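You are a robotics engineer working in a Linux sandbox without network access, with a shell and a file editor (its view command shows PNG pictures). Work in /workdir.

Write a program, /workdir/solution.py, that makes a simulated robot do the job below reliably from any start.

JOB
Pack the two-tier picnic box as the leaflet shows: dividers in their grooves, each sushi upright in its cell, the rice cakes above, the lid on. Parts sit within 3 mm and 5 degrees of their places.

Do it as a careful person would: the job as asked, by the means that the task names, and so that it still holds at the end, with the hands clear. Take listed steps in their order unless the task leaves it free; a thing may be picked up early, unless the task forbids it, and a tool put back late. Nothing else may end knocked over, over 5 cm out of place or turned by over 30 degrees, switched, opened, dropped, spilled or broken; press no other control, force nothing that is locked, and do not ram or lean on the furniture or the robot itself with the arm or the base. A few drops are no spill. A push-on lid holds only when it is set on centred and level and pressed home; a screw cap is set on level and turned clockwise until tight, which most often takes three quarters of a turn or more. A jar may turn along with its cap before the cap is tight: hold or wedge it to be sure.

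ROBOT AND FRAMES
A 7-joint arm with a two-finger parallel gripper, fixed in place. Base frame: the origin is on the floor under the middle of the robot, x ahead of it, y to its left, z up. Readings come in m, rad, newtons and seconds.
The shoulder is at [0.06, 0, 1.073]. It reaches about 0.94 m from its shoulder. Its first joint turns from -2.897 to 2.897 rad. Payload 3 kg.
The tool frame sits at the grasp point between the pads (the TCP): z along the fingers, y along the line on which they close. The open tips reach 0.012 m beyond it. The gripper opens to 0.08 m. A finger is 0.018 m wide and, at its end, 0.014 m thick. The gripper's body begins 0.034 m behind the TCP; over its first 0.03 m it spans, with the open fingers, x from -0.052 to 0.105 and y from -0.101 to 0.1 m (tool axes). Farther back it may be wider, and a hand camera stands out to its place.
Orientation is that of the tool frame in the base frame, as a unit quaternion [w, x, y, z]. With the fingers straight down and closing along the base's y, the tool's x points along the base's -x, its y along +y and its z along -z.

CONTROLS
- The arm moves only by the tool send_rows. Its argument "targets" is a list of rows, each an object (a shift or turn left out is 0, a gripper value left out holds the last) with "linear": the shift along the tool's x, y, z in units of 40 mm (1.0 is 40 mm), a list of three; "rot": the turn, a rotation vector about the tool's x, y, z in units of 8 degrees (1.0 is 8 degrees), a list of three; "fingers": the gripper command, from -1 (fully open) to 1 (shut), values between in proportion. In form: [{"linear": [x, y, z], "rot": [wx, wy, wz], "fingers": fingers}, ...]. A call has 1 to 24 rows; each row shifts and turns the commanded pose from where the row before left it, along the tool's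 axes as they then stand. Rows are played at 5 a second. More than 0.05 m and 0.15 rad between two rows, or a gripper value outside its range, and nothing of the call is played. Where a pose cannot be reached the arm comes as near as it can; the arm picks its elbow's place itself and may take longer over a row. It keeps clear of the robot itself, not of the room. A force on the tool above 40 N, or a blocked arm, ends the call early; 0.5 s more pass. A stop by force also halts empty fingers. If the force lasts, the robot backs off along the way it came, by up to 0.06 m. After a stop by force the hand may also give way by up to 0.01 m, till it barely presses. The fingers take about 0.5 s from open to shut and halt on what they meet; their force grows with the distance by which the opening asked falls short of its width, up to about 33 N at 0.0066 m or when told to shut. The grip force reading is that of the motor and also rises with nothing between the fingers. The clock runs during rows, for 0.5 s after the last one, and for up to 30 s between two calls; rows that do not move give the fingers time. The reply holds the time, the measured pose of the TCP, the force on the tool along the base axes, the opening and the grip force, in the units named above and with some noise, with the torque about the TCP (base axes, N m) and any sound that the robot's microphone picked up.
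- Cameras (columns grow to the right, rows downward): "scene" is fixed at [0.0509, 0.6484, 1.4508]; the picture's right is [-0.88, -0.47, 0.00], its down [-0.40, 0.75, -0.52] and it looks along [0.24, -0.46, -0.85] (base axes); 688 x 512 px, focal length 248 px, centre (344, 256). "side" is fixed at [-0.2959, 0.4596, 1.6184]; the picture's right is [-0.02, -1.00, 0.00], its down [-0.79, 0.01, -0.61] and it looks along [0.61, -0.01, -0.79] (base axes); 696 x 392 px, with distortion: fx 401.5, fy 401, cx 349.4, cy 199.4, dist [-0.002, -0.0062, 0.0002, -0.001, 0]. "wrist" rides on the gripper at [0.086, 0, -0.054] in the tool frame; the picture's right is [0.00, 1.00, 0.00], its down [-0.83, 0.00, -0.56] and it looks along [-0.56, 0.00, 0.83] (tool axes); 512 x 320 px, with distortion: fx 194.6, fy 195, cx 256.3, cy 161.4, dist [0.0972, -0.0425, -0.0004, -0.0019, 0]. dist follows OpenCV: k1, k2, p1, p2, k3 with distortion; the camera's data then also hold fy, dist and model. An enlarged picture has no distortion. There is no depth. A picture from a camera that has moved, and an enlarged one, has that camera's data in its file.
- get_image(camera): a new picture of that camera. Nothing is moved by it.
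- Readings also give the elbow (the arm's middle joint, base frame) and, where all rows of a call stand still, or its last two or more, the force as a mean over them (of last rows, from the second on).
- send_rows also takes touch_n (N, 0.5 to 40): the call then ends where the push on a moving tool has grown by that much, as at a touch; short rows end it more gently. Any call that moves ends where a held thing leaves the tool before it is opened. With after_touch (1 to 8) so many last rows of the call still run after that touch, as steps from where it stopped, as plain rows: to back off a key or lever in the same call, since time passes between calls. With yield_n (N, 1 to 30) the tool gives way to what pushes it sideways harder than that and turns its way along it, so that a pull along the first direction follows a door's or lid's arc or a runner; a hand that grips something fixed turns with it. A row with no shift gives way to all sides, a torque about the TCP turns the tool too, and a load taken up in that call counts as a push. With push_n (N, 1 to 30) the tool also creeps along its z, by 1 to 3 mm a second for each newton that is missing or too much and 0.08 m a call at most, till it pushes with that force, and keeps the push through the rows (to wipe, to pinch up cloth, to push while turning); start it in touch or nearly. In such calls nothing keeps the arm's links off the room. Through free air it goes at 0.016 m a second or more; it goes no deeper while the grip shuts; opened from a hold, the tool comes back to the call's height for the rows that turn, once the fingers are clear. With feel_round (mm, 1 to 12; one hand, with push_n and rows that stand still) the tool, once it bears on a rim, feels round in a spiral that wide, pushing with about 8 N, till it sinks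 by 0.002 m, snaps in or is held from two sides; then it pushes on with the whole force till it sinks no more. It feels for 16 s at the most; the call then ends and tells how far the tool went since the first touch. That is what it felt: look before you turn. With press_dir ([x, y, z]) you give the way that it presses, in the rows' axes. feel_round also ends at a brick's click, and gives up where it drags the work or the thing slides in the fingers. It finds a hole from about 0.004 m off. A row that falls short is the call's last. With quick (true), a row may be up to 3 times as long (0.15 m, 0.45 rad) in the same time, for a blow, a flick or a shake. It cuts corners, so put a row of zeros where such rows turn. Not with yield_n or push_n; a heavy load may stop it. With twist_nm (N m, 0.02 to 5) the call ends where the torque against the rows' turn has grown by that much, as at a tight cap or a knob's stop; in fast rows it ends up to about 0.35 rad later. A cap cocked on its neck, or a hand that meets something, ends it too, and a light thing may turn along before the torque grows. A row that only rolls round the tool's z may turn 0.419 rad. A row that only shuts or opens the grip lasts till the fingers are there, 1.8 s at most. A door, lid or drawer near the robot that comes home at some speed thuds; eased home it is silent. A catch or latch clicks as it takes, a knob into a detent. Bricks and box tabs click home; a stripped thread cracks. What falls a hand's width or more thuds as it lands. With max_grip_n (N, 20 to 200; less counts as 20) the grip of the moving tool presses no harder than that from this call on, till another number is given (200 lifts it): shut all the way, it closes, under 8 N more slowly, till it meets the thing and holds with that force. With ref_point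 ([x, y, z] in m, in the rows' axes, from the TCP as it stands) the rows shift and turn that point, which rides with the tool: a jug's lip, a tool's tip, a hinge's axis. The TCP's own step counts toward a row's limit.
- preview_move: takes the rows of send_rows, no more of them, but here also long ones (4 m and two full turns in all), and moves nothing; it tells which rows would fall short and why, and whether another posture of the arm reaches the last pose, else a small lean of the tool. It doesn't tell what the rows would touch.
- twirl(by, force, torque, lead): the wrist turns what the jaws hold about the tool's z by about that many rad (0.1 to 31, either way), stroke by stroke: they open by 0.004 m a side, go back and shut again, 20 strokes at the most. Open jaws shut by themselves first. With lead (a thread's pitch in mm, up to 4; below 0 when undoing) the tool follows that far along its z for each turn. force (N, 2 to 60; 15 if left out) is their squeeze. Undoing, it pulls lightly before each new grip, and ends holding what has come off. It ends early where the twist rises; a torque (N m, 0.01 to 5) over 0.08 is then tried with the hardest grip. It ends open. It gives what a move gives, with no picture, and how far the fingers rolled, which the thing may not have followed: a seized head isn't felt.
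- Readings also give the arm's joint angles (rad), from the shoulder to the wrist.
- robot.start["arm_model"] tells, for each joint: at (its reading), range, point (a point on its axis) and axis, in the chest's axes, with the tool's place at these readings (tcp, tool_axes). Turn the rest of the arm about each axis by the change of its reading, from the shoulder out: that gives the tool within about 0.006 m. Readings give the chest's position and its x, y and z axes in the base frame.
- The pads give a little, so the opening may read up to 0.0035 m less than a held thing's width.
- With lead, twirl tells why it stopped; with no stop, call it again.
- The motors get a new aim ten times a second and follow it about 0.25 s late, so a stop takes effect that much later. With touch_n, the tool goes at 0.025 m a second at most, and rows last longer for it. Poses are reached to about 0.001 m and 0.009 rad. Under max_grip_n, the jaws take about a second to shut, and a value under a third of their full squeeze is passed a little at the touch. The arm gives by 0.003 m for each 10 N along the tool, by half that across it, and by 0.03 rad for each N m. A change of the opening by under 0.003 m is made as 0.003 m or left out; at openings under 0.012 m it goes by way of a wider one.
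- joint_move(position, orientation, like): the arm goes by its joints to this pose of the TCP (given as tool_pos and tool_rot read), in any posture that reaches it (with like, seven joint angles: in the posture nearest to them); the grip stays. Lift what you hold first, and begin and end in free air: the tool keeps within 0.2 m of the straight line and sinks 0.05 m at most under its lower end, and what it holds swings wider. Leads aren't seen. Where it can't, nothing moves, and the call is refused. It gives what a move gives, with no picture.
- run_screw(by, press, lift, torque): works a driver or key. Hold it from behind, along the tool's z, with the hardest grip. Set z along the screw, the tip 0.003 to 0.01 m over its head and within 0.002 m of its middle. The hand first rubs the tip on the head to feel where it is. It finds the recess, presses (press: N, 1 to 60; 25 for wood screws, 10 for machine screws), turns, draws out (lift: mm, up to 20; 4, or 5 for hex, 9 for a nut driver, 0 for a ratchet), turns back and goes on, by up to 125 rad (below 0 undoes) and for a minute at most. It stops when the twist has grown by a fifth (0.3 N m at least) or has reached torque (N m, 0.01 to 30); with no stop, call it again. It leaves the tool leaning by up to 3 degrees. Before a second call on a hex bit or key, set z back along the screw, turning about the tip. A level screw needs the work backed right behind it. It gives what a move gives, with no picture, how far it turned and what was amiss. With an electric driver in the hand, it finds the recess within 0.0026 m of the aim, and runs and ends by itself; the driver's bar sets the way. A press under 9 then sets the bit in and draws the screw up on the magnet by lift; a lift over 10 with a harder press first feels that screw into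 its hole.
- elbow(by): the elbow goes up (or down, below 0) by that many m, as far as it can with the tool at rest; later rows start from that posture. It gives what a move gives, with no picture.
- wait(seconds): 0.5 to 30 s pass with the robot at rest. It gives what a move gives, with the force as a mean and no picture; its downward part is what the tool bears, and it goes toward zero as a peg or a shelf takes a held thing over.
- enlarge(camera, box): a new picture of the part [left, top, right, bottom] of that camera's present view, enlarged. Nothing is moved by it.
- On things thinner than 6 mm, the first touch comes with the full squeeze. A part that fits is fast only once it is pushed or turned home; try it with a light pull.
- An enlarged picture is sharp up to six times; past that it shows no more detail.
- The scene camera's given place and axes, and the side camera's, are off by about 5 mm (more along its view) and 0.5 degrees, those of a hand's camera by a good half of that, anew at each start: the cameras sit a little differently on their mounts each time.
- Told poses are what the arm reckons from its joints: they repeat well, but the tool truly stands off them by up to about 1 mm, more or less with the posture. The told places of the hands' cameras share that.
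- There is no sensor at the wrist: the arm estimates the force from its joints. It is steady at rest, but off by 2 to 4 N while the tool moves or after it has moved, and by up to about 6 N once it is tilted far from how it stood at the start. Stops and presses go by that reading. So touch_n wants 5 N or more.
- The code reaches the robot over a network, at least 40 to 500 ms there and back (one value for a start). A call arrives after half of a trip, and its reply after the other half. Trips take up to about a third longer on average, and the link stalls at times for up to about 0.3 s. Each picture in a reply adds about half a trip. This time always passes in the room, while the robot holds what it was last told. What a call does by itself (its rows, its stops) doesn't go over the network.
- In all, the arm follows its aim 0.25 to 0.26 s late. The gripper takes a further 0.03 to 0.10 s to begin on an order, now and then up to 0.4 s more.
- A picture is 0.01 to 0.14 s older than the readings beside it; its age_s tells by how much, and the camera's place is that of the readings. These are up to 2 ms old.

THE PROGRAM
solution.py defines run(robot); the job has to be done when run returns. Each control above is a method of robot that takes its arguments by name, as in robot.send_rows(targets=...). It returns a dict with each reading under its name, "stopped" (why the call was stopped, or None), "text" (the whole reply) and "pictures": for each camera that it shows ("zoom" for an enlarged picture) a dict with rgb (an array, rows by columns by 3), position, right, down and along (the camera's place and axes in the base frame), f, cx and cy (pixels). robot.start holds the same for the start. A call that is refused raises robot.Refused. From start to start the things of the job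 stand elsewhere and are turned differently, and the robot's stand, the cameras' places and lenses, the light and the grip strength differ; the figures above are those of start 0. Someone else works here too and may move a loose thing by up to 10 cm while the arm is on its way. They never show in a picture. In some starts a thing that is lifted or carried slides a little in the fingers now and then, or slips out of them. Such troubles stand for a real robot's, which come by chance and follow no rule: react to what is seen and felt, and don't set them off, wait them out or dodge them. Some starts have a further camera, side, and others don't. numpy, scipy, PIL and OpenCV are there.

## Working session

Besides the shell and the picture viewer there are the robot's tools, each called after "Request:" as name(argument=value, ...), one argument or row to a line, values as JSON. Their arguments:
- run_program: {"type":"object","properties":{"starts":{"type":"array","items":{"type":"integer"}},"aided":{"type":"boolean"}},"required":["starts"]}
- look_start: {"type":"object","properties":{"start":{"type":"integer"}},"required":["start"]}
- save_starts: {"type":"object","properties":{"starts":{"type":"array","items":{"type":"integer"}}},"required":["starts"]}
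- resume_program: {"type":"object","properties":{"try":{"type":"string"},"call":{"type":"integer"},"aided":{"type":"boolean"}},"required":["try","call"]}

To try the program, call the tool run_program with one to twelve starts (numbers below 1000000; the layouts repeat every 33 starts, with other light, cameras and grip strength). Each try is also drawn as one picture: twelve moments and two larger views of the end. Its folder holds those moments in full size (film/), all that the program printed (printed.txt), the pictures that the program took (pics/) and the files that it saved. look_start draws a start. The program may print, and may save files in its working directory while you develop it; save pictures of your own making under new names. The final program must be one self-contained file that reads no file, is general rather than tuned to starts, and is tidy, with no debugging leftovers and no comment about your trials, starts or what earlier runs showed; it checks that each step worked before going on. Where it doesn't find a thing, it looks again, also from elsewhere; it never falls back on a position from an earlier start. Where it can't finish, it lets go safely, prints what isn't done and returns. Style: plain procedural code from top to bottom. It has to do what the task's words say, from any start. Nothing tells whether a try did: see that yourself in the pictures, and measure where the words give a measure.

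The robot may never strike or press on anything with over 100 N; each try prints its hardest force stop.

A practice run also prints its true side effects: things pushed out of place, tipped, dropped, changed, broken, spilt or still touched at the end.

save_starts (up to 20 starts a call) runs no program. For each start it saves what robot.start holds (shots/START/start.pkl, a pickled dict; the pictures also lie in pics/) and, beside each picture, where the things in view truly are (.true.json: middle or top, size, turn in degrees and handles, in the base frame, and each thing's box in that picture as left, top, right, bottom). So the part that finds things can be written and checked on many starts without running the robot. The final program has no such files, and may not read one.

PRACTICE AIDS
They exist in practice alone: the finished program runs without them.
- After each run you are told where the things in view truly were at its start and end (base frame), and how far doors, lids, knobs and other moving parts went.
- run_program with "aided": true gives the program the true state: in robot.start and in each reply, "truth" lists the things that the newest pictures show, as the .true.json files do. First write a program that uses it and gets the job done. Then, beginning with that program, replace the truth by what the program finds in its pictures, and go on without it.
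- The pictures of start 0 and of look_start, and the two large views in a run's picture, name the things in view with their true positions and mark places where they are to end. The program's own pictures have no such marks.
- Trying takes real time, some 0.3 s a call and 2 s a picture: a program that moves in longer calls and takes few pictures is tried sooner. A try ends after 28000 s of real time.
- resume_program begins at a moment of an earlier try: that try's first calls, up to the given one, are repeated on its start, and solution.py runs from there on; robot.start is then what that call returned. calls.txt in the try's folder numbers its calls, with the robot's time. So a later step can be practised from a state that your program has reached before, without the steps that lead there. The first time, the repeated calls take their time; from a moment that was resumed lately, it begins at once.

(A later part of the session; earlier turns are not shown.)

```bash
cd /workdir && cat dev/p3.py dev/p4.py
```

```text
# ---------------------------------------------------------------- the tiers

TIER_HALF, TIER_INNER_HALF = np.array([95, 83]) * MM, np.array([90, 78]) * MM
TIER_RED_HALF = np.array([90.7, 78.95]) * MM
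TIER_HEIGHT, TIER_RED_TOP, TIER_FLOOR, TIER_PITCH = 50 * MM, 49.5 * MM, 8 * MM, 47 * MM
RIB_TOP, LONG_GROOVE, SHORT_GROOVE = 32 * MM, 26 * MM, 30 * MM
LEVEL = np.array([30 * MM, 30 * MM, 30 * MM, 0, 0, 20 * DEG])


def tier_edges(eye):
    return rectangle(TIER_RED_HALF, TIER_RED_TOP, 'redness')


def spot_tiers(picture):
    """Rough poses of open tiers: red level rectangles, their distance told by their size."""
    origin, places = camera(picture)[:3, 3], []
    mask = cv2.morphologyEx((likeness(picture, 'red') > 0.5).astype(np.uint8), cv2.MORPH_OPEN, np.ones((3, 3)))
    for outline, whole in blobs(picture, mask, 300):
        flat = (onto_level(picture, outline, origin[2] - 1) - origin)[:, :2].astype(np.float32)
        middle, sides, angle = cv2.minAreaRect(flat)
        scale = np.sqrt(4 * TIER_RED_HALF.prod() / (sides[0] * sides[1]))
        filled = cv2.contourArea(flat) / (sides[0] * sides[1])
        if filled > 0.85 and 1.04 < max(sides) / min(sides) < 1.28 and scale < 1.1:
            foot = origin + scale * np.r_[middle, -1] - TIER_RED_TOP * UP
            place = pose(foot, spin(angle * DEG + (sides[1] > sides[0]) * np.pi / 2))
            place, share = fit([picture], tier_edges, place, LEVEL, np.array([8, 4, 2]) * MM * max(1, scale / 0.3))
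            if share > 0.7:
                places.append(place)
    return places


def grooves(picture, place):
    """Above zero where the walls of a tier show the lower tier's grooves rather than the upper's."""
    eye, contrasts = apply(inverse(place), camera(picture)[:3, 3]), {True: [], False: []}
    for axis, side in ((0, 1), (0, -1), (1, 1), (1, -1)):
        if side * eye[axis] < TIER_INNER_HALF[axis] - 0.04:
            for along in np.array([-1, 0, 1]) * (LONG_GROOVE, SHORT_GROOVE)[axis]:
                points = np.full((25, 3), 24 * MM)
                points[:, axis] = side * (TIER_INNER_HALF[axis] - MM)
                points[:, 1 - axis] = along + np.linspace(-9, 9, 25) * MM
                points = apply(place, points)
                if in_view(picture, points).all():
                    shade = np.log(sample(picture.rgb[..., 0], project(picture, points)[0]) + 0.05)
                    contrasts[bool(along)].append(np.ptp(shade - gaussian_filter1d(shade, 6)))
    return np.mean(contrasts[True] or [0]) - np.mean(contrasts[False] or [0])


# ---------------------------------------------------------------- the lid, the dividers and the leaflet

LID_TOP, HANDLE_TOP = 10 * MM, 28 * MM
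HANDLE_HALF = np.array([30, 7]) * MM
DIVIDER_LENGTH = {'long': 179 * MM, 'short': 155 * MM, 'plain': 155 * MM}
DIVIDER_HEIGHT, DIVIDER_THICKNESS, RACK_FLOOR = 23.6 * MM, 3.5 * MM, 4 * MM
LEAFLET_SIZE = np.array([420, 297]) * MM


def slab(half, low, high):
    return corners([*-np.asarray(half), low], [*half, high])


def bevelled(half, low, high, cut):
    return np.vstack([slab(half, low, high - cut), slab(half - cut, low, high)])


def lid_edges(eye):
    return [silhouette(bevelled(TIER_HALF - 0.5 * MM, 4.7 * MM, LID_TOP, 2.2 * MM), eye, 'darkness', 4 * MM),
            silhouette(bevelled(HANDLE_HALF, 10.7 * MM, HANDLE_TOP, 1.5 * MM), eye, 'redness', 1.5 * MM)]


def spot_lids(picture, foot):
    """Poses of lids that stand at this height: a red handle on a dark plate."""
    places = []
    for outline, whole in blobs(picture, likeness(picture, 'red') > 0.5, 25):
        flat = onto_level(picture, outline, foot + 21 * MM)[:, :2].astype(np.float32)
        middle, sides, angle = cv2.minAreaRect(flat)
        if whole and 45 * MM < max(sides) < 90 * MM and 8 * MM < min(sides) < 45 * MM:
            start = pose([*middle, foot], spin(angle * DEG + (sides[1] > sides[0]) * np.pi / 2))
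            if sample(likeness(picture, 'black'), project(picture, apply(start, circle(0.05, LID_TOP)[0]))[0]).mean() > 0.4:
                tries = [fit([picture], lid_edges, nudged(start, [0, 0, 0, 0, 0, twist * DEG]), LEVEL * [1, 1, 0, 1, 1, 1],
                             np.array([14, 8, 4, 2]) * MM) for twist in (0, -12, 12)]
                place, share = max(tries, key=lambda result: result[1])
                if share > 0.6:
                    places.append(place)
    return places


def divider_body(kind):
    half, cut = DIVIDER_LENGTH[kind] / 2, 2 * MM
    return np.vstack([slab([half, DIVIDER_THICKNESS / 2], cut, DIVIDER_HEIGHT - cut),
                      slab([half - cut, DIVIDER_THICKNESS / 2], 0, DIVIDER_HEIGHT)])


def divider_model(kind):
    return lambda eye: [silhouette(divider_body(kind), eye, 'yellowness', 1.2 * MM)]


def spot_rack(picture):
    """The middle and direction of the largest group of golden strips, with its area; or None."""
    step, height = 2 * MM, now.table + 22 * MM
    grid = np.mgrid[-0.45:0.45:step, -0.45:0.45:step].transpose(1, 2, 0) + picture.tool[:2, 3]
    spots = project(picture, np.dstack([grid, np.full(grid.shape[:2], height)]))[0]
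    gold = sample(likeness(picture, 'gold') * (picture.hsv[..., 1] > 0.48) * picture.open_view, spots)
    groups = cv2.morphologyEx((gold > 0.5).astype(np.uint8), cv2.MORPH_CLOSE, np.ones((11, 11)))
    best = None
    for outline in cv2.findContours(groups, cv2.RETR_EXTERNAL, cv2.CHAIN_APPROX_NONE)[0]:
        inside = cv2.drawContours(np.zeros_like(groups), [outline], 0, 1, -1) > 0
        area, sides = inside.sum() * step ** 2, np.array(cv2.minAreaRect(outline)[1]) * step
        if area > 0.002 and 0.13 < sides.max() < 0.28:
            across = np.gradient(cv2.GaussianBlur(gold, (0, 0), 1))
            stripes = (across[0] + 1j * across[1])[inside] ** 2
            merit = abs(stripes.sum())
            if merit > 0.4 * np.abs(stripes).sum() and (best is None or merit > best[0]):
                best = merit, pose([*grid[inside].mean(0), now.table + RACK_FLOOR], spin(np.angle(stripes.sum()) / 2 + np.pi / 2))
    return best


def yellow_at(picture, place, x, y, z):
    """How yellow a picture is at points given in a pose's frame."""
    points = apply(place, np.stack(np.broadcast_arrays(x, y, z), -1))
    return sample(likeness(picture, 'yellowness'), project(picture, points)[0])


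def spot_dividers(picture, rack):
    """The dividers that stand side by side around this pose, as (long or short, pose)."""
    steps, found = np.arange(-120, 121) * MM, []
    tops = yellow_at(picture, rack, steps, steps[:, None], DIVIDER_HEIGHT)
    across = gaussian_filter1d(np.median(tops[:, 70:-70], 1), 1.5)
    for row in find_peaks(across, distance=18, prominence=0.3 * np.ptp(across))[0]:
        along = tops[row - 1:row + 2].max(0)
        golden = label(binary_closing(along > 0.6 * np.median(along[70:-70]), np.ones(9)))[0]
        strip = steps[golden == golden[len(steps) // 2]]
        kind = min(('long', 'short'), key=lambda kind: abs(DIVIDER_LENGTH[kind] - np.ptp(strip)))
        place, share = fit([picture], divider_model(kind), nudged(rack, [strip.mean(), steps[row], 0, 0, 0, 0]),
                           [10 * MM, 10 * MM, 0, 0, 0, 5 * DEG], np.array([5, 3, 1.5]) * MM)
        if share > 0.4 and abs(DIVIDER_LENGTH[kind] - np.ptp(strip)) < 10 * MM:
            found.append((kind, place))
    return found


def notches(picture, place):
    """From 0 to about 1: how plainly a short divider's side shows the notches in its lower edge."""
    sides, face = np.array([-1, 1]), np.sign(apply(inverse(place), camera(picture)[:3, 3])[1]) * DIVIDER_THICKNESS / 2
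    shade = yellow_at(picture, place, sides * (LONG_GROOVE + np.arange(-9, 10)[:, None] * MM), face, 5 * MM)
    return 1 - np.mean(shade[5:-5].min(0) / np.maximum(np.median(shade, 0), 0.05))


def spot_leaflet(pictures):
    """Points all over the leaflet, from the print that several pictures share; or None."""
    finder, marks, points = cv2.SIFT_create(contrastThreshold=0.02), [], []
    for picture in pictures:
        grey = np.clip(picture.rgb.mean(2) * 150, 0, 255).astype(np.uint8)
        keys, looks = finder.detectAndCompute(grey, picture.open_view)
        if len(keys) > 2:
            marks.append((camera(picture)[:3, 3], rays(picture, [key.pt for key in keys]), looks))
    for (a, ways_a, looks_a), (b, ways_b, looks_b) in combinations(marks, 2):
        for first, second in cv2.BFMatcher().knnMatch(looks_a, looks_b, k=2):
            way_a, way_b = ways_a[first.queryIdx], ways_b[first.trainIdx]
            if first.distance < 0.85 * second.distance and way_a @ way_b < 0.99:
                s, t = np.linalg.lstsq(np.column_stack([way_a, -way_b]), b - a, rcond=None)[0]
                point = a + s * way_a
                if length(point - b - t * way_b) < 3 * MM and 0.1 < s < 0.7 and 0.02 < point[2] - now.table < 0.3:
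                    points.append(point)
    points, best, chance = np.array(points), [], np.random.default_rng(0)
    for _ in range(600 if len(points) > 10 else 0):
        a, b, c = points[chance.choice(len(points), 3, replace=False)]
        normal = unit(np.cross(b - a, c - a))
        near = points[np.abs((points - a) @ normal) < 3 * MM]
        if 0.2 < abs(normal[2]) < 0.75 and len(near) > len(best):
            best = near
    if len(best) < 12:
        return None
    middle = best.mean(0)
    normal = np.linalg.svd(best - middle)[2][2]
    across = unit(np.cross(UP, normal))
    upward = unit(UP - normal * normal[2])
    foot = middle - upward * (middle[2] - now.table) / upward[2]
    seen = np.clip((best - foot) @ across, -LEAFLET_SIZE[0], LEAFLET_SIZE[0])
    sides = min(seen.max() - LEAFLET_SIZE[0], seen.min()), max(seen.min() + LEAFLET_SIZE[0], seen.max())
    u, v = np.meshgrid(np.arange(*sides, 8 * MM), np.arange(0, LEAFLET_SIZE[1] + 12 * MM, 8 * MM))
    return foot + u.reshape(-1, 1) * across + v.reshape(-1, 1) * upward


# ---------------------------------------------------------------- the food

# Each kind: the colour that shows from above, the radius of that patch, and the shape.
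FOOD = {
    'tuna': ('tuna', 15.5 * MM, 'dome'), 'salmon': ('salmon', 15.5 * MM, 'dome'), 'egg': ('egg', 15.5 * MM, 'dome'),
    'cucumber': ('green', 8.5 * MM, 'roll'), 'plum': ('plum', 9.2 * MM, 'roll'),
    'pink': ('pink', 20 * MM, 'cake'), 'green': ('green', 20 * MM, 'cake'),
}

# Each shape: its profile as (height, radius) in mm, and the height at which its colour begins.
SHAPES = {
    'dome': ([(0, 10), (4.2, 15.4), (11, 16.3), (13.6, 16.7), (16, 17), (19.5, 16), (22.5, 14.1), (25.3, 10.9),
              (27.2, 7.2), (28.2, 3)], 13.6),
    'roll': ([(0, 16), (1, 17), (26.6, 17), (27.6, 16)], 27.6),
    'cake': ([(0, 16), (6, 20), (13, 22.3), (16.7, 21.2), (26.8, 14.5), (29.2, 9.3), (30, 1)], 13),
}
ROLL_RICE = 15.4 * MM
FOOD_MIDDLE = 14 * MM * UP
BODIES = {shape: np.vstack([circle(r * MM, z * MM)[0] for z, r in profile]) for shape, (profile, _) in SHAPES.items()}


def food_model(kind):
    colour, radius, shape = FOOD[kind]
    profile, waist = np.array(SHAPES[shape][0]) * MM, SHAPES[shape][1] * MM

    def edges(eye):
        outline = silhouette(BODIES[shape], eye, 'darkness' if shape == 'roll' else colour)
        if shape == 'roll':
            face = [circle(radius, waist, colour), circle(ROLL_RICE, waist, 'white')]
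            flanks = (outline[0][:, 2] > 3 * MM) & (outline[0][:, 2] < waist - 3 * MM)
            return [part(outline, flanks)] + (face if unit(eye - waist * UP)[2] > 0.2 else [])
        belt = circle(np.interp(waist, *profile.T), waist, colour, 50)
        facing = np.sum(unit(belt[0] * [1, 1, 0]) * unit(eye - belt[0]), 1) > 0.08
        found = [part(outline, outline[0][:, 2] > waist + 0.3 * MM), part(belt, facing)]
        if shape == 'dome' and unit(eye - profile[-1, 0] * UP)[2] > 0.3:
            points, tangents, _ = circle(*profile[-1, ::-1], count=20)
            found.append((points, -tangents, colour))
        return found

    return edges


def spot_food(picture):
    """Round patches of the foods' colours and sizes, as (kind, rough middle, merit)."""
    origin, found = camera(picture)[:3, 3], []
    ring = circle(1.0, 0.0, count=20)[0]
    for kind, (colour, radius, shape) in FOOD.items():
        match = likeness(picture, colour)
        mask = np.zeros_like(picture.open_view)
        cv2.drawContours(mask, [outline for outline, _ in blobs(picture, match > 0.5, 8)], -1, 1, -1)
        depth = cv2.distanceTransform(mask, cv2.DIST_L2, 5)
        rows, columns = np.nonzero((depth >= cv2.dilate(depth, np.ones((7, 7)))) & (depth > 1.5))
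        if not len(rows):
            continue
        height = now.table + (31 if shape == 'roll' else 23) * MM
        for middle, room in zip(onto_level(picture, np.c_[columns, rows], height), depth[rows, columns]):
            way = middle - origin
            if not 0.4 < room * project(picture, middle)[1] / picture.focal[0] / radius < 1.6 or length(way) > 0.55:
                continue
            around = ring if shape == 'roll' else ring @ turn(shortest_turn(UP, -way)).T

            def share(image, *sizes):
                spots = project(picture, middle + radius * np.vstack([around * size for size in sizes]))[0]
                shown = sample(picture.open_view, spots) > 0
                return sample(image, spots)[shown].mean() if shown.mean() > 0.6 else np.nan

            for _ in range(3):
                points = middle + radius * np.vstack([around * size for size in (0.7, 1.0, 1.2)])
                weights = sample(match, project(picture, points)[0]) + 1e-3
                middle = onto_level(picture, project(picture, weights @ points / weights.sum())[0], height)[0]
            merit = share(match, 0.45, 0.7) - share(match, 1.4, 1.6)
            if shape == 'roll':
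                merit *= min(1, 2 * share(likeness(picture, 'white'), 1.4))
            elif kind in ('egg', 'tuna'):
                merit -= max(0, share(likeness(picture, 'black'), 1.2, 1.4) - 0.5)
            if merit > 0.5:
                found.append((kind, middle, merit))
    found.sort(key=lambda item: -item[2])
    return [item for i, item in enumerate(found)
            if all(length((item[1] - other[1])[:2]) > 22 * MM for other in found[:i])]


def overlap(picture, kind, place):
    """How well the coloured patch that a piece of food would show covers the one in the picture."""
    colour, radius, shape = FOOD[kind]
    body, waist = BODIES[shape], SHAPES[shape][1] * MM
    expected, near = np.zeros_like(picture.open_view), np.zeros_like(picture.open_view)
    cover(picture, apply(place, circle(radius, waist)[0] if shape == 'roll' else body[body[:, 2] >= waist]), expected, 1)
    if apply(inverse(place), camera(picture)[:3, 3])[2] < waist:
        cover(picture, apply(place, body[body[:, 2] <= waist]), expected, 0)
    cover(picture, apply(place, 1.25 * (body - FOOD_MIDDLE) + FOOD_MIDDLE), near, 1)
    seen = (likeness(picture, colour) > 0.5) & (near & picture.open_view > 0)
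    expected = expected & picture.open_view > 0
    return np.sum(seen & expected), np.sum(seen | expected)


def fit_food(kind, pictures, middle):
    """The pose of a piece of food near this point, however it lies, and how well it matches."""
    model, results = food_model(kind), []

    def attempt(middle, tilt, spread, bonus):
        start = pose(middle - turn(tilt) @ FOOD_MIDDLE, turn(tilt))
        place, share = fit(pictures, model, start, [20 * MM] * 3 + [spread] * 2 + [0], np.array([9, 6, 3, 2, 1]) * MM)
        both, either = np.sum([overlap(picture, kind, place) for picture in pictures], 0)
        results.append((0.3 * share + 0.7 * both / max(either, 1) + bonus, place))

    attempt(middle, np.zeros(3), 0, 0.035)
    middle = apply(results[0][1], FOOD_MIDDLE) if results[0][0] > 0.5 else middle
    for tilt, count in ((0, 1), (35, 5), (80, 6), (125, 6)):
        for heading in np.arange(count) * 2 * np.pi / count:
            attempt(middle, spin(heading)[:, 0] * tilt * DEG, 40 * DEG, 0.0)
        merit, place = max(results, key=lambda result: result[0])
        if merit > 0.9:
            break
    return place, merit
```

```bash
cd /workdir && cat dev/p5.py dev/p6.py
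```

```text
# ---------------------------------------------------------------- what stands where, and the room between

@dataclass(eq=False)
class Thing:
    kind: str
    place: np.ndarray
    host: object = None     # the tier in or on which it has been set


def ring_points(half, height, spacing):
    return np.vstack([points for points, _, _ in rectangle(half, height, None, spacing)])


def sheet_points(half, height, spacing):
    x, y = np.meshgrid(*(np.linspace(-size, size, round(2 * size / spacing) + 1) for size in half))
    return np.c_[x.ravel(), y.ravel(), np.full(x.size, height)]


def surface_points(kind):
    """Points on those parts of a thing that the hand could run into."""
    if kind in FOOD:
        return BODIES[FOOD[kind][2]]
    if kind in DIVIDER_LENGTH:
        return np.vstack([ring_points([DIVIDER_LENGTH[kind] / 2, DIVIDER_THICKNESS / 2], height, spacing)
                          for height, spacing in ((DIVIDER_HEIGHT, 1.5 * MM), (12 * MM, 4 * MM), (0, 20 * MM))])
    if kind == 'lid':
        return np.vstack([sheet_points(TIER_HALF, LID_TOP, 7 * MM), sheet_points(HANDLE_HALF, HANDLE_TOP, 3 * MM),
                          ring_points(TIER_HALF, LID_TOP, 2 * MM), ring_points(TIER_HALF, 0, 20 * MM)])
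    ribs = [(0, TIER_INNER_HALF[1] - 3 * MM)] if kind == 'upper' else [
        (SHORT_GROOVE, TIER_INNER_HALF[1] - 3 * MM), (TIER_INNER_HALF[0] - 3 * MM, LONG_GROOVE)]
    return np.vstack([ring_points(TIER_INNER_HALF, TIER_HEIGHT, MM), ring_points(TIER_HALF, TIER_HEIGHT, 2 * MM),
                      ring_points(TIER_INNER_HALF, 32 * MM, 4 * MM), sheet_points(TIER_INNER_HALF, TIER_FLOOR, 12 * MM)]
                     + [ring_points(TIER_HALF, height * MM, 5 * MM) for height in (0, 17, 34)]
                     + [sheet_points([4 * MM, 4 * MM], RIB_TOP, 4 * MM) + [x * a, y * b, 0]
                        for (x, y), a, b in product(ribs, (1, -1), (1, -1))])


SURFACES = {kind: surface_points(kind) for kind in [*FOOD, *DIVIDER_LENGTH, 'lid', 'lower', 'upper']}


def things(*kinds):
    return [thing for thing in now.things if thing.kind in kinds]


def loose(*kinds):
    return [thing for thing in things(*kinds) if thing.host is None and thing is not now.held]


def base(thing):
    return thing if thing.host is None else base(thing.host)


def stack(thing):
    """A thing and all that moves with it."""
    return [other for other in now.things if base(other) is base(thing)]


def relocate(thing, place):
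    change = place @ inverse(thing.place)
    for other in stack(thing):
        other.place = change @ other.place


def extent(kind, margin=0.0):
    return np.array([SURFACES[kind].min(0) - margin, SURFACES[kind].max(0) + margin])


def centre(thing):
    return apply(thing.place, extent(thing.kind).mean(0))


def tilt(place):
    return angle_between(place[:3, 2], UP)


def carried():
    """The pose of the held thing."""
    return now.tool @ inverse(now.grip)


def obstacles(*but):
    return np.vstack([now.leaflet, now.rails] + [apply(thing.place, SURFACES[thing.kind]) for thing in now.things
                                                 if thing not in but and thing is not now.held])


def around(points, centre, close=0.07, far=0.26):
    """All the points close to a place, and some of those farther off."""
    distance = np.linalg.norm(points[:, :2] - centre[:2], axis=1)
    return np.vstack([points[distance < close], points[(distance >= close) & (distance < far)][::3]])


def box_distance(boxes, points):
    if not len(points):
        return 1.0
    gaps = np.maximum(boxes[:, None, 0] - points, points - boxes[:, None, 1])
    outside = np.maximum(gaps, 0)
    return float(np.sqrt(np.einsum('ijk,ijk->ij', outside, outside).min()) or gaps.max(2).min())


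def lowest(tool, boxes):
    """The height of the lowest corner of some of the hand's boxes."""
    slope = tool[2, :3] * [1, -np.sign(tool[2, 1]), 1]
    return tool[2, 3] + np.minimum(boxes[:, 0] * slope, boxes[:, 1] * slope).sum(1).min()


def clearance(tool, opening, points, floor=None, load=None):
    """The least distance of the hand, the wrist and a load from the points and from a level floor."""
    floor = now.table if floor is None else floor
    boxes, local, wrist = hand_boxes(opening), apply(inverse(tool), points), wrist_state(tool)[2]
    local[:, 1] = np.abs(local[:, 1])
    room = min(box_distance(boxes, local[local[:, 2] < 0.04]), lowest(tool, boxes) - floor,
               min(np.linalg.norm(points - wrist, axis=1).min(initial=1), wrist[2] - floor) - WRIST_RADIUS)
    if load is not None:
        place, box = tool @ inverse(now.grip), extent(load.kind)
        room = min(room, box_distance(box[None], apply(inverse(place), points)),
                   apply(place, corners(*box))[:, 2].min() - floor)
    return room


def strain(tools, spare=5 * MM):
    """How awkward tool poses are for the arm; infinite beyond its reach."""
    distance, twist, _ = wrist_state(tools)
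    lean = np.arccos(np.clip(-tools[..., 2, 2], -1, 1))
    end_stop = np.minimum(twist - TWIST_MIN, TWIST_MAX - twist)
    cost = ((lean / (30 * DEG)) ** 2 + np.maximum(0, 1 - (WRIST_FAR - distance) / 0.03) ** 2
            + np.maximum(0, 1 - end_stop / (20 * DEG)) + 0.08 * np.abs(twist - wrist_state(now.tool)[1]))
    possible = (distance > WRIST_NEAR) & (distance < WRIST_FAR - spare) & (end_stop > spare * 10) & (lean < 56 * DEG)
    return np.where(possible, cost, np.inf)


def best_tool(tools, extra, opening, points, ample, least, bound=np.inf, spare=5 * MM):
    """The easiest of these tool poses that leaves room for the hand, as (cost, index)."""
    costs, best = strain(tools, spare) + extra, (bound, None)
    for index in np.argsort(costs):
        if costs[index] >= best[0]:
            break
        room = clearance(tools[index], opening, points)
        cost = costs[index] + 3 * max(0, (ample - room) / (ample - least)) ** 2
        if room >= least and cost < best[0]:
            best = cost, index
    return best if best[1] is not None else (np.inf, None)


# ---------------------------------------------------------------- travelling and looking

def lifted(tool, height, pull=0.0):
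    """The pose at another height, drawn toward the robot by pull."""
    toward = unit((now.shoulder - tool[:3, 3]) * [1, 1, 0])
    return within_reach(pose(tool[:3, 3] + (height - tool[2, 3]) * UP + pull * toward, tool[:3, :3]))


def route(goal, opening):
    """Stations of the lowest way up, across and down that keeps clear of everything."""
    points, start = obstacles(), now.tool

    def free(a, b, margin, floor=None):
        return all(clearance(tool, opening, around(points, tool[:3, 3], far=0.32), floor, now.held) > margin
                   for tool in map(within_reach, line(a, b, 0.015)))

    ends = [min(clearance(tool, opening, points, None, now.held), 8 * MM) - 1.5 * MM for tool in (start, goal)]
    far = length((goal - start)[:2, 3]) > 0.03
    for rise, pull in product((0, 0.015, 0.03, 0.05, 0.08, 0.12, 0.17, 0.24), (0, 0.1)):
        height = max(start[2, 3], goal[2, 3]) + rise
        over = [lifted(start, height), lifted(start, height, pull), lifted(goal, height, pull), lifted(goal, height)]
        if (all(free(a, b, 12 * MM, now.table + 0.045 * far) for a, b in zip(over, over[1:]))
                and free(start, over[0], ends[0]) and free(over[3], goal, ends[1])):
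            return [start, *over, goal]
    raise Trouble('there is no free way for the hand')


def travel(goal, opening=None):
    """Go to a pose in free air. A stop on the way is a reason to check what is held."""
    for _ in range(4):
        if abs(now.joints[2]) > 1.0:
            keep(now.robot.elbow(by=0.2))
        stations = route(goal, max(now.opening, opening or 0))
        step = 0.028 if now.held is not None else 0.045
        path = [within_reach(tool) for a, b in zip(stations, stations[1:])
                if np.abs(a - b).max() > MM for tool in line(a, b, step)]
        stopped = follow(path or [goal], opening)
        distance, angle = miss(within_reach(goal))
        if stopped and now.held is not None:
            check_grip()
        if not stopped and distance < 6 * MM and angle < 3 * DEG:
            return
    raise Trouble('the arm does not get to its pose')


def viewpoint(point, distance, slant=32 * DEG, headings=None, earlier=(), but=()):
    """A tool pose from which the camera sees a point well, and from another side than the earlier pictures."""
    options, points = [], around(obstacles(*but), point, far=0.4)
    headings = np.arange(0, 360, 15) * DEG if headings is None else headings
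    for heading, farther in product(headings, (1, 1.3, 1.7)):
        way = np.sin(slant) * spin(heading)[:, 0] - np.cos(slant) * UP
        tool = within_reach(pose(point - farther * distance * way - hand(heading) @ now.mount[:3, 3], hand(heading)))
        eye = tool @ now.mount
        sight = unit(point - eye[:3, 3])
        stray = angle_between(sight, way)
        alike = sum(max(0, 1 - angle_between(sight, point - camera(other)[:3, 3]) / (65 * DEG)) for other in earlier)
        if stray < 24 * DEG:
            cost = strain(lifted(tool, tool[2, 3], 0.03), 0) + 2 * stray + farther + 4 * alike
            options.append((cost, tool, sight))
    best, whole = (np.inf, None), around(obstacles(), point, far=0.4)
    for cost, tool, sight in sorted(options, key=lambda option: option[0]):
        if cost < best[0] and clearance(tool, FULL_OPENING, whole, None, now.held) > 15 * MM:
            ahead = (point - points) @ sight
            aside = np.linalg.norm(np.cross(points - point, sight), axis=1)[ahead > 8 * MM]
            cost += 3 * max(0, 1 - aside.min(initial=1) / (18 * MM))
            best = min(best, (cost, tool), key=lambda option: option[0])
    if best[1] is None:
        raise Trouble('the camera cannot get a view')
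    return best[1]


def hull(kind, margin):
    """Points whose convex outline takes in a thing of this kind."""
    if kind in FOOD:
        return FOOD_MIDDLE + (SURFACES[kind] - FOOD_MIDDLE) * (1 + margin / (15 * MM))
    return corners(*extent(kind, margin))


def look(thing=None, margin=10 * MM):
    """A picture past what is held; with a thing, enlarged to where it is thought to be."""
    picture = take(None if thing is None else apply(thing.place, hull(thing.kind, margin)))
    if now.held is not None:
        cover(picture, apply(carried(), hull(now.held.kind, 3 * MM)), picture.open_view, 0)
    return picture


# ---------------------------------------------------------------- finding things

STOCK = {'lower': 1, 'upper': 1, 'lid': 1, 'tuna': 2, 'salmon': 2, 'egg': 2, 'cucumber': 2, 'plum': 1,
         'pink': 2, 'green': 2}
TIERS = ('lower', 'upper')
FLAT = np.array([20 * MM, 20 * MM, 0, 0, 0, 10 * DEG])
FREE = np.array([20 * MM] * 3 + [10 * DEG] * 3)
COARSE, FINE = np.array([20, 12, 6, 3, 1.5]) * MM, np.array([6, 3, 1.5, 1]) * MM
OVERVIEW_HEIGHT = 0.31


def model(kind):
    if kind in FOOD:
        return food_model(kind)
    if kind in DIVIDER_LENGTH:
        return divider_model(kind)
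    return lid_edges if kind == 'lid' else tier_edges


def facing(place, way):
    """Of the two poses that a half turn makes alike, the one whose y axis points more this way."""
    return place if place[:3, 1] @ way >= 0 else place @ pose([0, 0, 0], spin(np.pi))


def over_box(point):
    """Whether a point lies within the outline of a tier or the lid."""
    return any(np.all(np.abs(apply(inverse(part.place), point)[:2]) < TIER_HALF) for part in things(*TIERS, 'lid'))


def notice_box(picture):
    """Note the tiers and the lid in a wide picture: new ones, and those that have been moved."""
    for kinds, places in ((TIERS, spot_tiers(picture)), (('lid',), spot_lids(picture, now.table))):
        for place in places:
            known = [thing for thing in things(*kinds) if thing is not now.held]
            nearest = min(known, key=lambda thing: length((thing.place - place)[:3, 3]), default=None)
            distance = np.inf if nearest is None else length((nearest.place - place)[:3, 3])
            if distance > 0.13 and len(things(*kinds)) < len(kinds):
                now.things.append(Thing(kinds[-1], place))
            elif distance > 15 * MM and nearest is not None:
                place[2, 3] = nearest.place[2, 3]
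                place, share = fit([picture], model(nearest.kind), place, FLAT, COARSE)
                if share > 0.7:
                    relocate(nearest, facing(place, nearest.place[:3, 1]))


def notice_food(picture):
    """Note the food in a wide picture. Returns the pieces that it shows."""
    eye, shown = camera(picture)[:3, 3], []
    for kind, middle, _ in spot_food(picture):
        sight = unit(middle - eye)
        same = [thing for thing in things(kind) if length(np.cross(centre(thing) - eye, sight)) < 22 * MM]
        if not same and not over_box(middle):
            same = [Thing(kind, pose([*middle[:2], now.table], np.eye(3)))]
            now.things += same
        shown += same
    for kind in FOOD:
        missed = [thing for thing in loose(kind) if thing not in shown and in_view(picture, [centre(thing)])[0]]
        missed.sort(key=lambda thing: length(centre(thing) - eye))
        for thing in missed[:max(0, len(things(kind)) - STOCK[kind])]:
            now.things.remove(thing)
    return shown


def notice(picture):
    notice_box(picture)
    return notice_food(picture)


def overviews():
    """Tool poses high over the table, on arcs round the robot."""
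    for radius, way in ((0.53, 1), (0.36, -1), (0.66, 1)):
        for offset in np.array([-56, -28, 0, 28, 56]) * way * DEG:
            heading = now.table_bearing + offset
            position = now.shoulder + radius * spin(heading)[:, 0]
            yield within_reach(pose([*position[:2], now.table + OVERVIEW_HEIGHT], hand(heading)))


def look_round(found):
    """Look over the table till found() holds."""
    for tool in overviews():
        if found():
            return
        travel(tool, None if now.held else FULL_OPENING)
        now.views.append(look())
        notice(now.views[-1])


def views_of(thing, distance, count=2):
    """Enlarged pictures of a thing from different sides."""
    pictures = []
    for _ in range(count):
        travel(viewpoint(centre(thing), distance, earlier=pictures, but=stack(thing)))
        pictures.append(look(thing))
    return pictures


def begin(robot):
    """Find where the table is, from the tiers in the first pictures."""
    now.robot = robot
    keep(robot.start)
    now.shoulder = np.array(robot.start['chest position']) + robot.start['arm_model']['point'][0]
    now.correction, now.things, now.views, now.held = np.eye(4), [], [], None
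    now.leaflet = now.rails = np.zeros((0, 3))
    raws = robot.start['pictures']
    now.gains = balance([raws['wrist']])
    now.lens = develop(raws['wrist'], now.gains, True)
    now.mount = inverse(now.tool) @ now.lens.told
    tiers = [place for name, raw in raws.items() for place in spot_tiers(develop(raw, balance([raw]), name == 'wrist'))]
    for heading in np.array([0, 30, 60, 90, 60, 30, 0, -30, -60, -90]) * DEG:
        if not tiers:
            position = now.shoulder + 0.45 * spin(heading)[:, 0]
            follow(line(now.tool, pose([*position[:2], robot.start['tool_pos'][2]], hand(heading))))
            tiers = spot_tiers(take())
    if not tiers:
        raise Trouble('no tier is to be seen')
    middle = np.median([place[:3, 3] for place in tiers], 0)
    now.table, now.table_bearing = middle[2], bearing(middle - now.shoulder)


def calibrate(tier):
    """Fit the camera's seat on the hand to views of a tier and of the finger pads."""
    pads = take(apply(now.tool, corners(*np.array([[-12, -56, -9], [12, 56, 14]]) * MM)))
    pads.open_view[:] = 1
    pictures = views_of(tier, 0.25, 4)
    place, share = fit(pictures, tier_edges, tier.place, LEVEL, np.r_[COARSE, MM], [pads])
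    if share < 0.6:
        now.correction = np.eye(4)
        raise Trouble('the views of a tier do not agree')
    tier.place = place
    return pictures


def survey():
    """Find everything on the table, and tell the tiers apart."""
    now.things, now.views, now.rack = [], [], None
    travel(list(overviews())[2], FULL_OPENING)
    now.gains = balance([now.robot.get_image(camera='wrist')['pictures']['wrist']])
    look_round(lambda: len(now.views) >= 5 and len(things(*TIERS)) == 2 and spot_leaflet(now.views) is not None)
    if len(things(*TIERS)) < 2:
        raise Trouble('a tier is missing')
    leaflet = spot_leaflet(now.views)
    now.leaflet = now.leaflet if leaflet is None else leaflet
    near, far = sorted(things(*TIERS), key=lambda tier: length(centre(tier) - now.shoulder))
    pictures = {near: calibrate(near), far: views_of(far, 0.25)}
    far.place, share = fit(pictures[far], tier_edges, far.place, LEVEL, COARSE)
    if share < 0.6:
        raise Trouble('the views of a tier do not agree')
    lower = max(pictures, key=lambda tier: np.mean([grooves(picture, tier.place) for picture in pictures[tier]]))
    lower.kind, lower.place = 'lower', facing(lower.place, centre(lower) - now.shoulder)
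    now.table, now.things = min(near.place[2, 3], far.place[2, 3]), [near, far]
    for picture in now.views:
        notice(picture)
    look_round(lambda: all(len(things(kind)) >= count for kind, count in STOCK.items()))
    find_dividers()


def find_dividers():
    """Look at the rack for its dividers."""
    if now.rack is None:
        racks = [rack for rack in map(spot_rack, now.views) if rack]
        if not racks:
            raise Trouble('the rack is not to be seen')
        now.rack = max(racks, key=lambda rack: rack[0])[1]
    for _ in range(3):
        before, across = now.rack, bearing(now.rack[:3, 1]) + np.array([0, np.pi])
        travel(viewpoint(before[:3, 3] + 20 * MM * UP, 0.26, 28 * DEG, across, but=things(*DIVIDER_LENGTH)))
        now.rack = (spot_rack(look()) or (0, before))[1]
        if length((now.rack - before)[:3, 3]) < 20 * MM:
            break
    picture = take(apply(now.rack, slab([0.11, 0.1], 0, 25 * MM)))
    now.things = [thing for thing in now.things if thing not in loose(*DIVIDER_LENGTH)]
    for kind, place in spot_dividers(picture, now.rack):
        if not over_box(place[:3, 3]):
            now.things.append(Thing('plain' if kind == 'short' and notches(picture, place) < 0.4 else kind, place))
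    offsets = [apply(inverse(now.rack), thing.place[:3, 3]) for thing in loose(*DIVIDER_LENGTH)]
    if len(offsets) > 2:
        rail = sheet_points([9 * MM, np.ptp(offsets, 0)[1] / 2 + 16 * MM], 12 * MM, 4 * MM) + np.mean(offsets, 0)
        now.rails = apply(now.rack, np.vstack([rail + [side * 56 * MM, 0, 0] for side in (1, -1)]))


def search(picture, thing):
    """Look for a rigid thing all round its last place. Returns whether it is there."""
    others = [other for other in things(*TIERS) if other not in stack(thing)]
    rim, tries = ring_points(TIER_HALF, extent(thing.kind)[1, 2], 10 * MM), []
    for x, y, angle in product(*[np.arange(-105, 106, 35) * MM] * 2, np.array([0, -20, 20]) * DEG):
        place, share = fit([picture], model(thing.kind), nudged(thing.place, [x, y, 0, 0, 0, angle]), FLAT, COARSE[:4])
        if share > 0.6 and all(length((other.place - place)[:2, 3]) > 0.1 for other in others):
            tries.append((share * in_view(picture, apply(place, rim)).mean(), place))
    merit, place = max(tries, key=lambda result: result[0], default=(0, None))
    if merit > 0.3:
        relocate(thing, facing(place, thing.place[:3, 1]))
    return merit > 0.3


def examine_food(thing):
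    """Measure a piece of food from two sides. Returns the pictures."""
    travel(viewpoint(centre(thing), 0.16, but=[thing]), FULL_OPENING)
    wide = look()
    notice(wide)
    sights = [middle for kind, middle, _ in spot_food(wide) if kind == thing.kind]
    middle = min(sights, key=lambda middle: length(middle - centre(thing)), default=centre(thing))
    if thing not in now.things:
        raise Trouble(f'the {thing.kind} piece is not where it was')
    if length((middle - centre(thing))[:2]) < 25 * MM:
        thing.place[:2, 3] += (middle - centre(thing))[:2]
    pictures = [look(thing, 14 * MM)]
    travel(viewpoint(centre(thing), 0.16, earlier=pictures, but=[thing]))
    pictures.append(look(thing, 14 * MM))
    place, merit = fit_food(thing.kind, pictures, centre(thing))
    if merit < 0.6:
        now.things.remove(thing)
        notice(look())
        raise Trouble(f'the {thing.kind} piece is not where it was')
    thing.place = place
    return pictures


def examine(thing):
    """Measure a thing from two sides. Returns the pictures."""
    if thing.kind in FOOD:
        return examine_food(thing)
    if thing.kind in DIVIDER_LENGTH:
        travel(viewpoint(centre(thing), 0.2, 18 * DEG, bearing(thing.place[:3, 1]) + np.array([0, np.pi]), but=[thing]))
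        pictures = [look(thing)]
    else:
        pictures = views_of(thing, 0.25)
    place, share = fit(pictures, model(thing.kind), thing.place, FLAT, FINE)
    if share > 0.45:
        relocate(thing, place)
        return pictures
    picture = look()
    notice(picture)
    if thing.kind in DIVIDER_LENGTH:
        find_dividers()
    elif not search(picture, thing):
        old = thing.place
        look_round(lambda: thing.place is not old)
    raise Trouble(f'the {thing.kind} part is not where it was')


def rim_in_sight(tier, tool):
    """How many points of a tier's rim the camera would see past the held thing, on the worse pair of walls."""
    view = SimpleNamespace(**{**vars(now.lens), 'told': tool @ now.mount, 'open_view': np.ones_like(now.lens.open_view)})
    cover(view, apply(tool @ inverse(now.grip), hull(now.held.kind, 5 * MM)), view.open_view, 0)
    counts = [in_view(view, apply(tier.place, points)).sum() for points, _, _ in tier_edges(None)]
    return min(counts[0] + counts[2], counts[1] + counts[3])


def track(tier, tool):
    """With a thing in the hand, measure a tier from this pose, or from one near it that shows enough."""
    for _ in range(3):
        points, options = around(obstacles(), tool[:3, 3], far=0.45), []
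        for x, y, z in product(*[np.array([0, -30, 30, -60, 60, -100, 100]) * MM] * 2, (0, 0.06, 0.12, 0.18)):
            moved = within_reach(pose(tool[:3, 3] + [x, y, z], tool[:3, :3]))
            options.append((length((moved - tool)[:3, 3]) - 0.02 * min(rim_in_sight(tier, moved), 16), moved))
            if options[0][0] < -0.3:
                break
        options.sort(key=lambda option: option[0])
        free = (moved for _, moved in options if clearance(moved, now.opening, points, None, now.held) > 5 * MM)
        travel(next(free, tool))
        place, share = fit([look(tier)], tier_edges, tier.place, FLAT / 4, FINE)
        if share > 0.55:
            relocate(tier, place)
            return
        old = tier.place
        if not search(look(), tier):
            look_round(lambda: tier.place is not old)
        tool = within_reach(tier.place @ inverse(old) @ tool)
    raise Trouble(f'the {tier.kind} tier is not where it was')


def free_spot(near):
    """A place on the bare table, within easy reach and away from everything."""
    outline = cv2.convexHull(np.array([centre(thing)[:2] for thing in now.things] + now.outline, np.float32))
    points, options = obstacles()[::3, :2], []
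    for x, y in product(np.arange(-0.75, 0.75, 0.02), repeat=2):
        spot = np.array([*(now.shoulder[:2] + [x, y]), now.table])
        if 0.42 < np.hypot(x, y) < 0.72 and cv2.pointPolygonTest(outline, tuple(spot[:2]), True) > -0.02:
            disc = spot + np.vstack([circle(radius * MM, 0, count=12)[0] for radius in (12, 24, 36)])
            bare = [sample(likeness(view, 'white'), project(view, disc)[0]).mean()
                    for view in now.views if in_view(view, disc).all()]
            if max(bare, default=0) > 0.95:
                room = min(np.linalg.norm(points - spot[:2], axis=1).min(), 0.11)
                options.append((length(spot - near) - 6 * room + abs(np.hypot(x, y) - 0.6), spot))
    if not options:
        raise Trouble('there is no free place on the table')
    return min(options, key=lambda option: option[0])[1]
```

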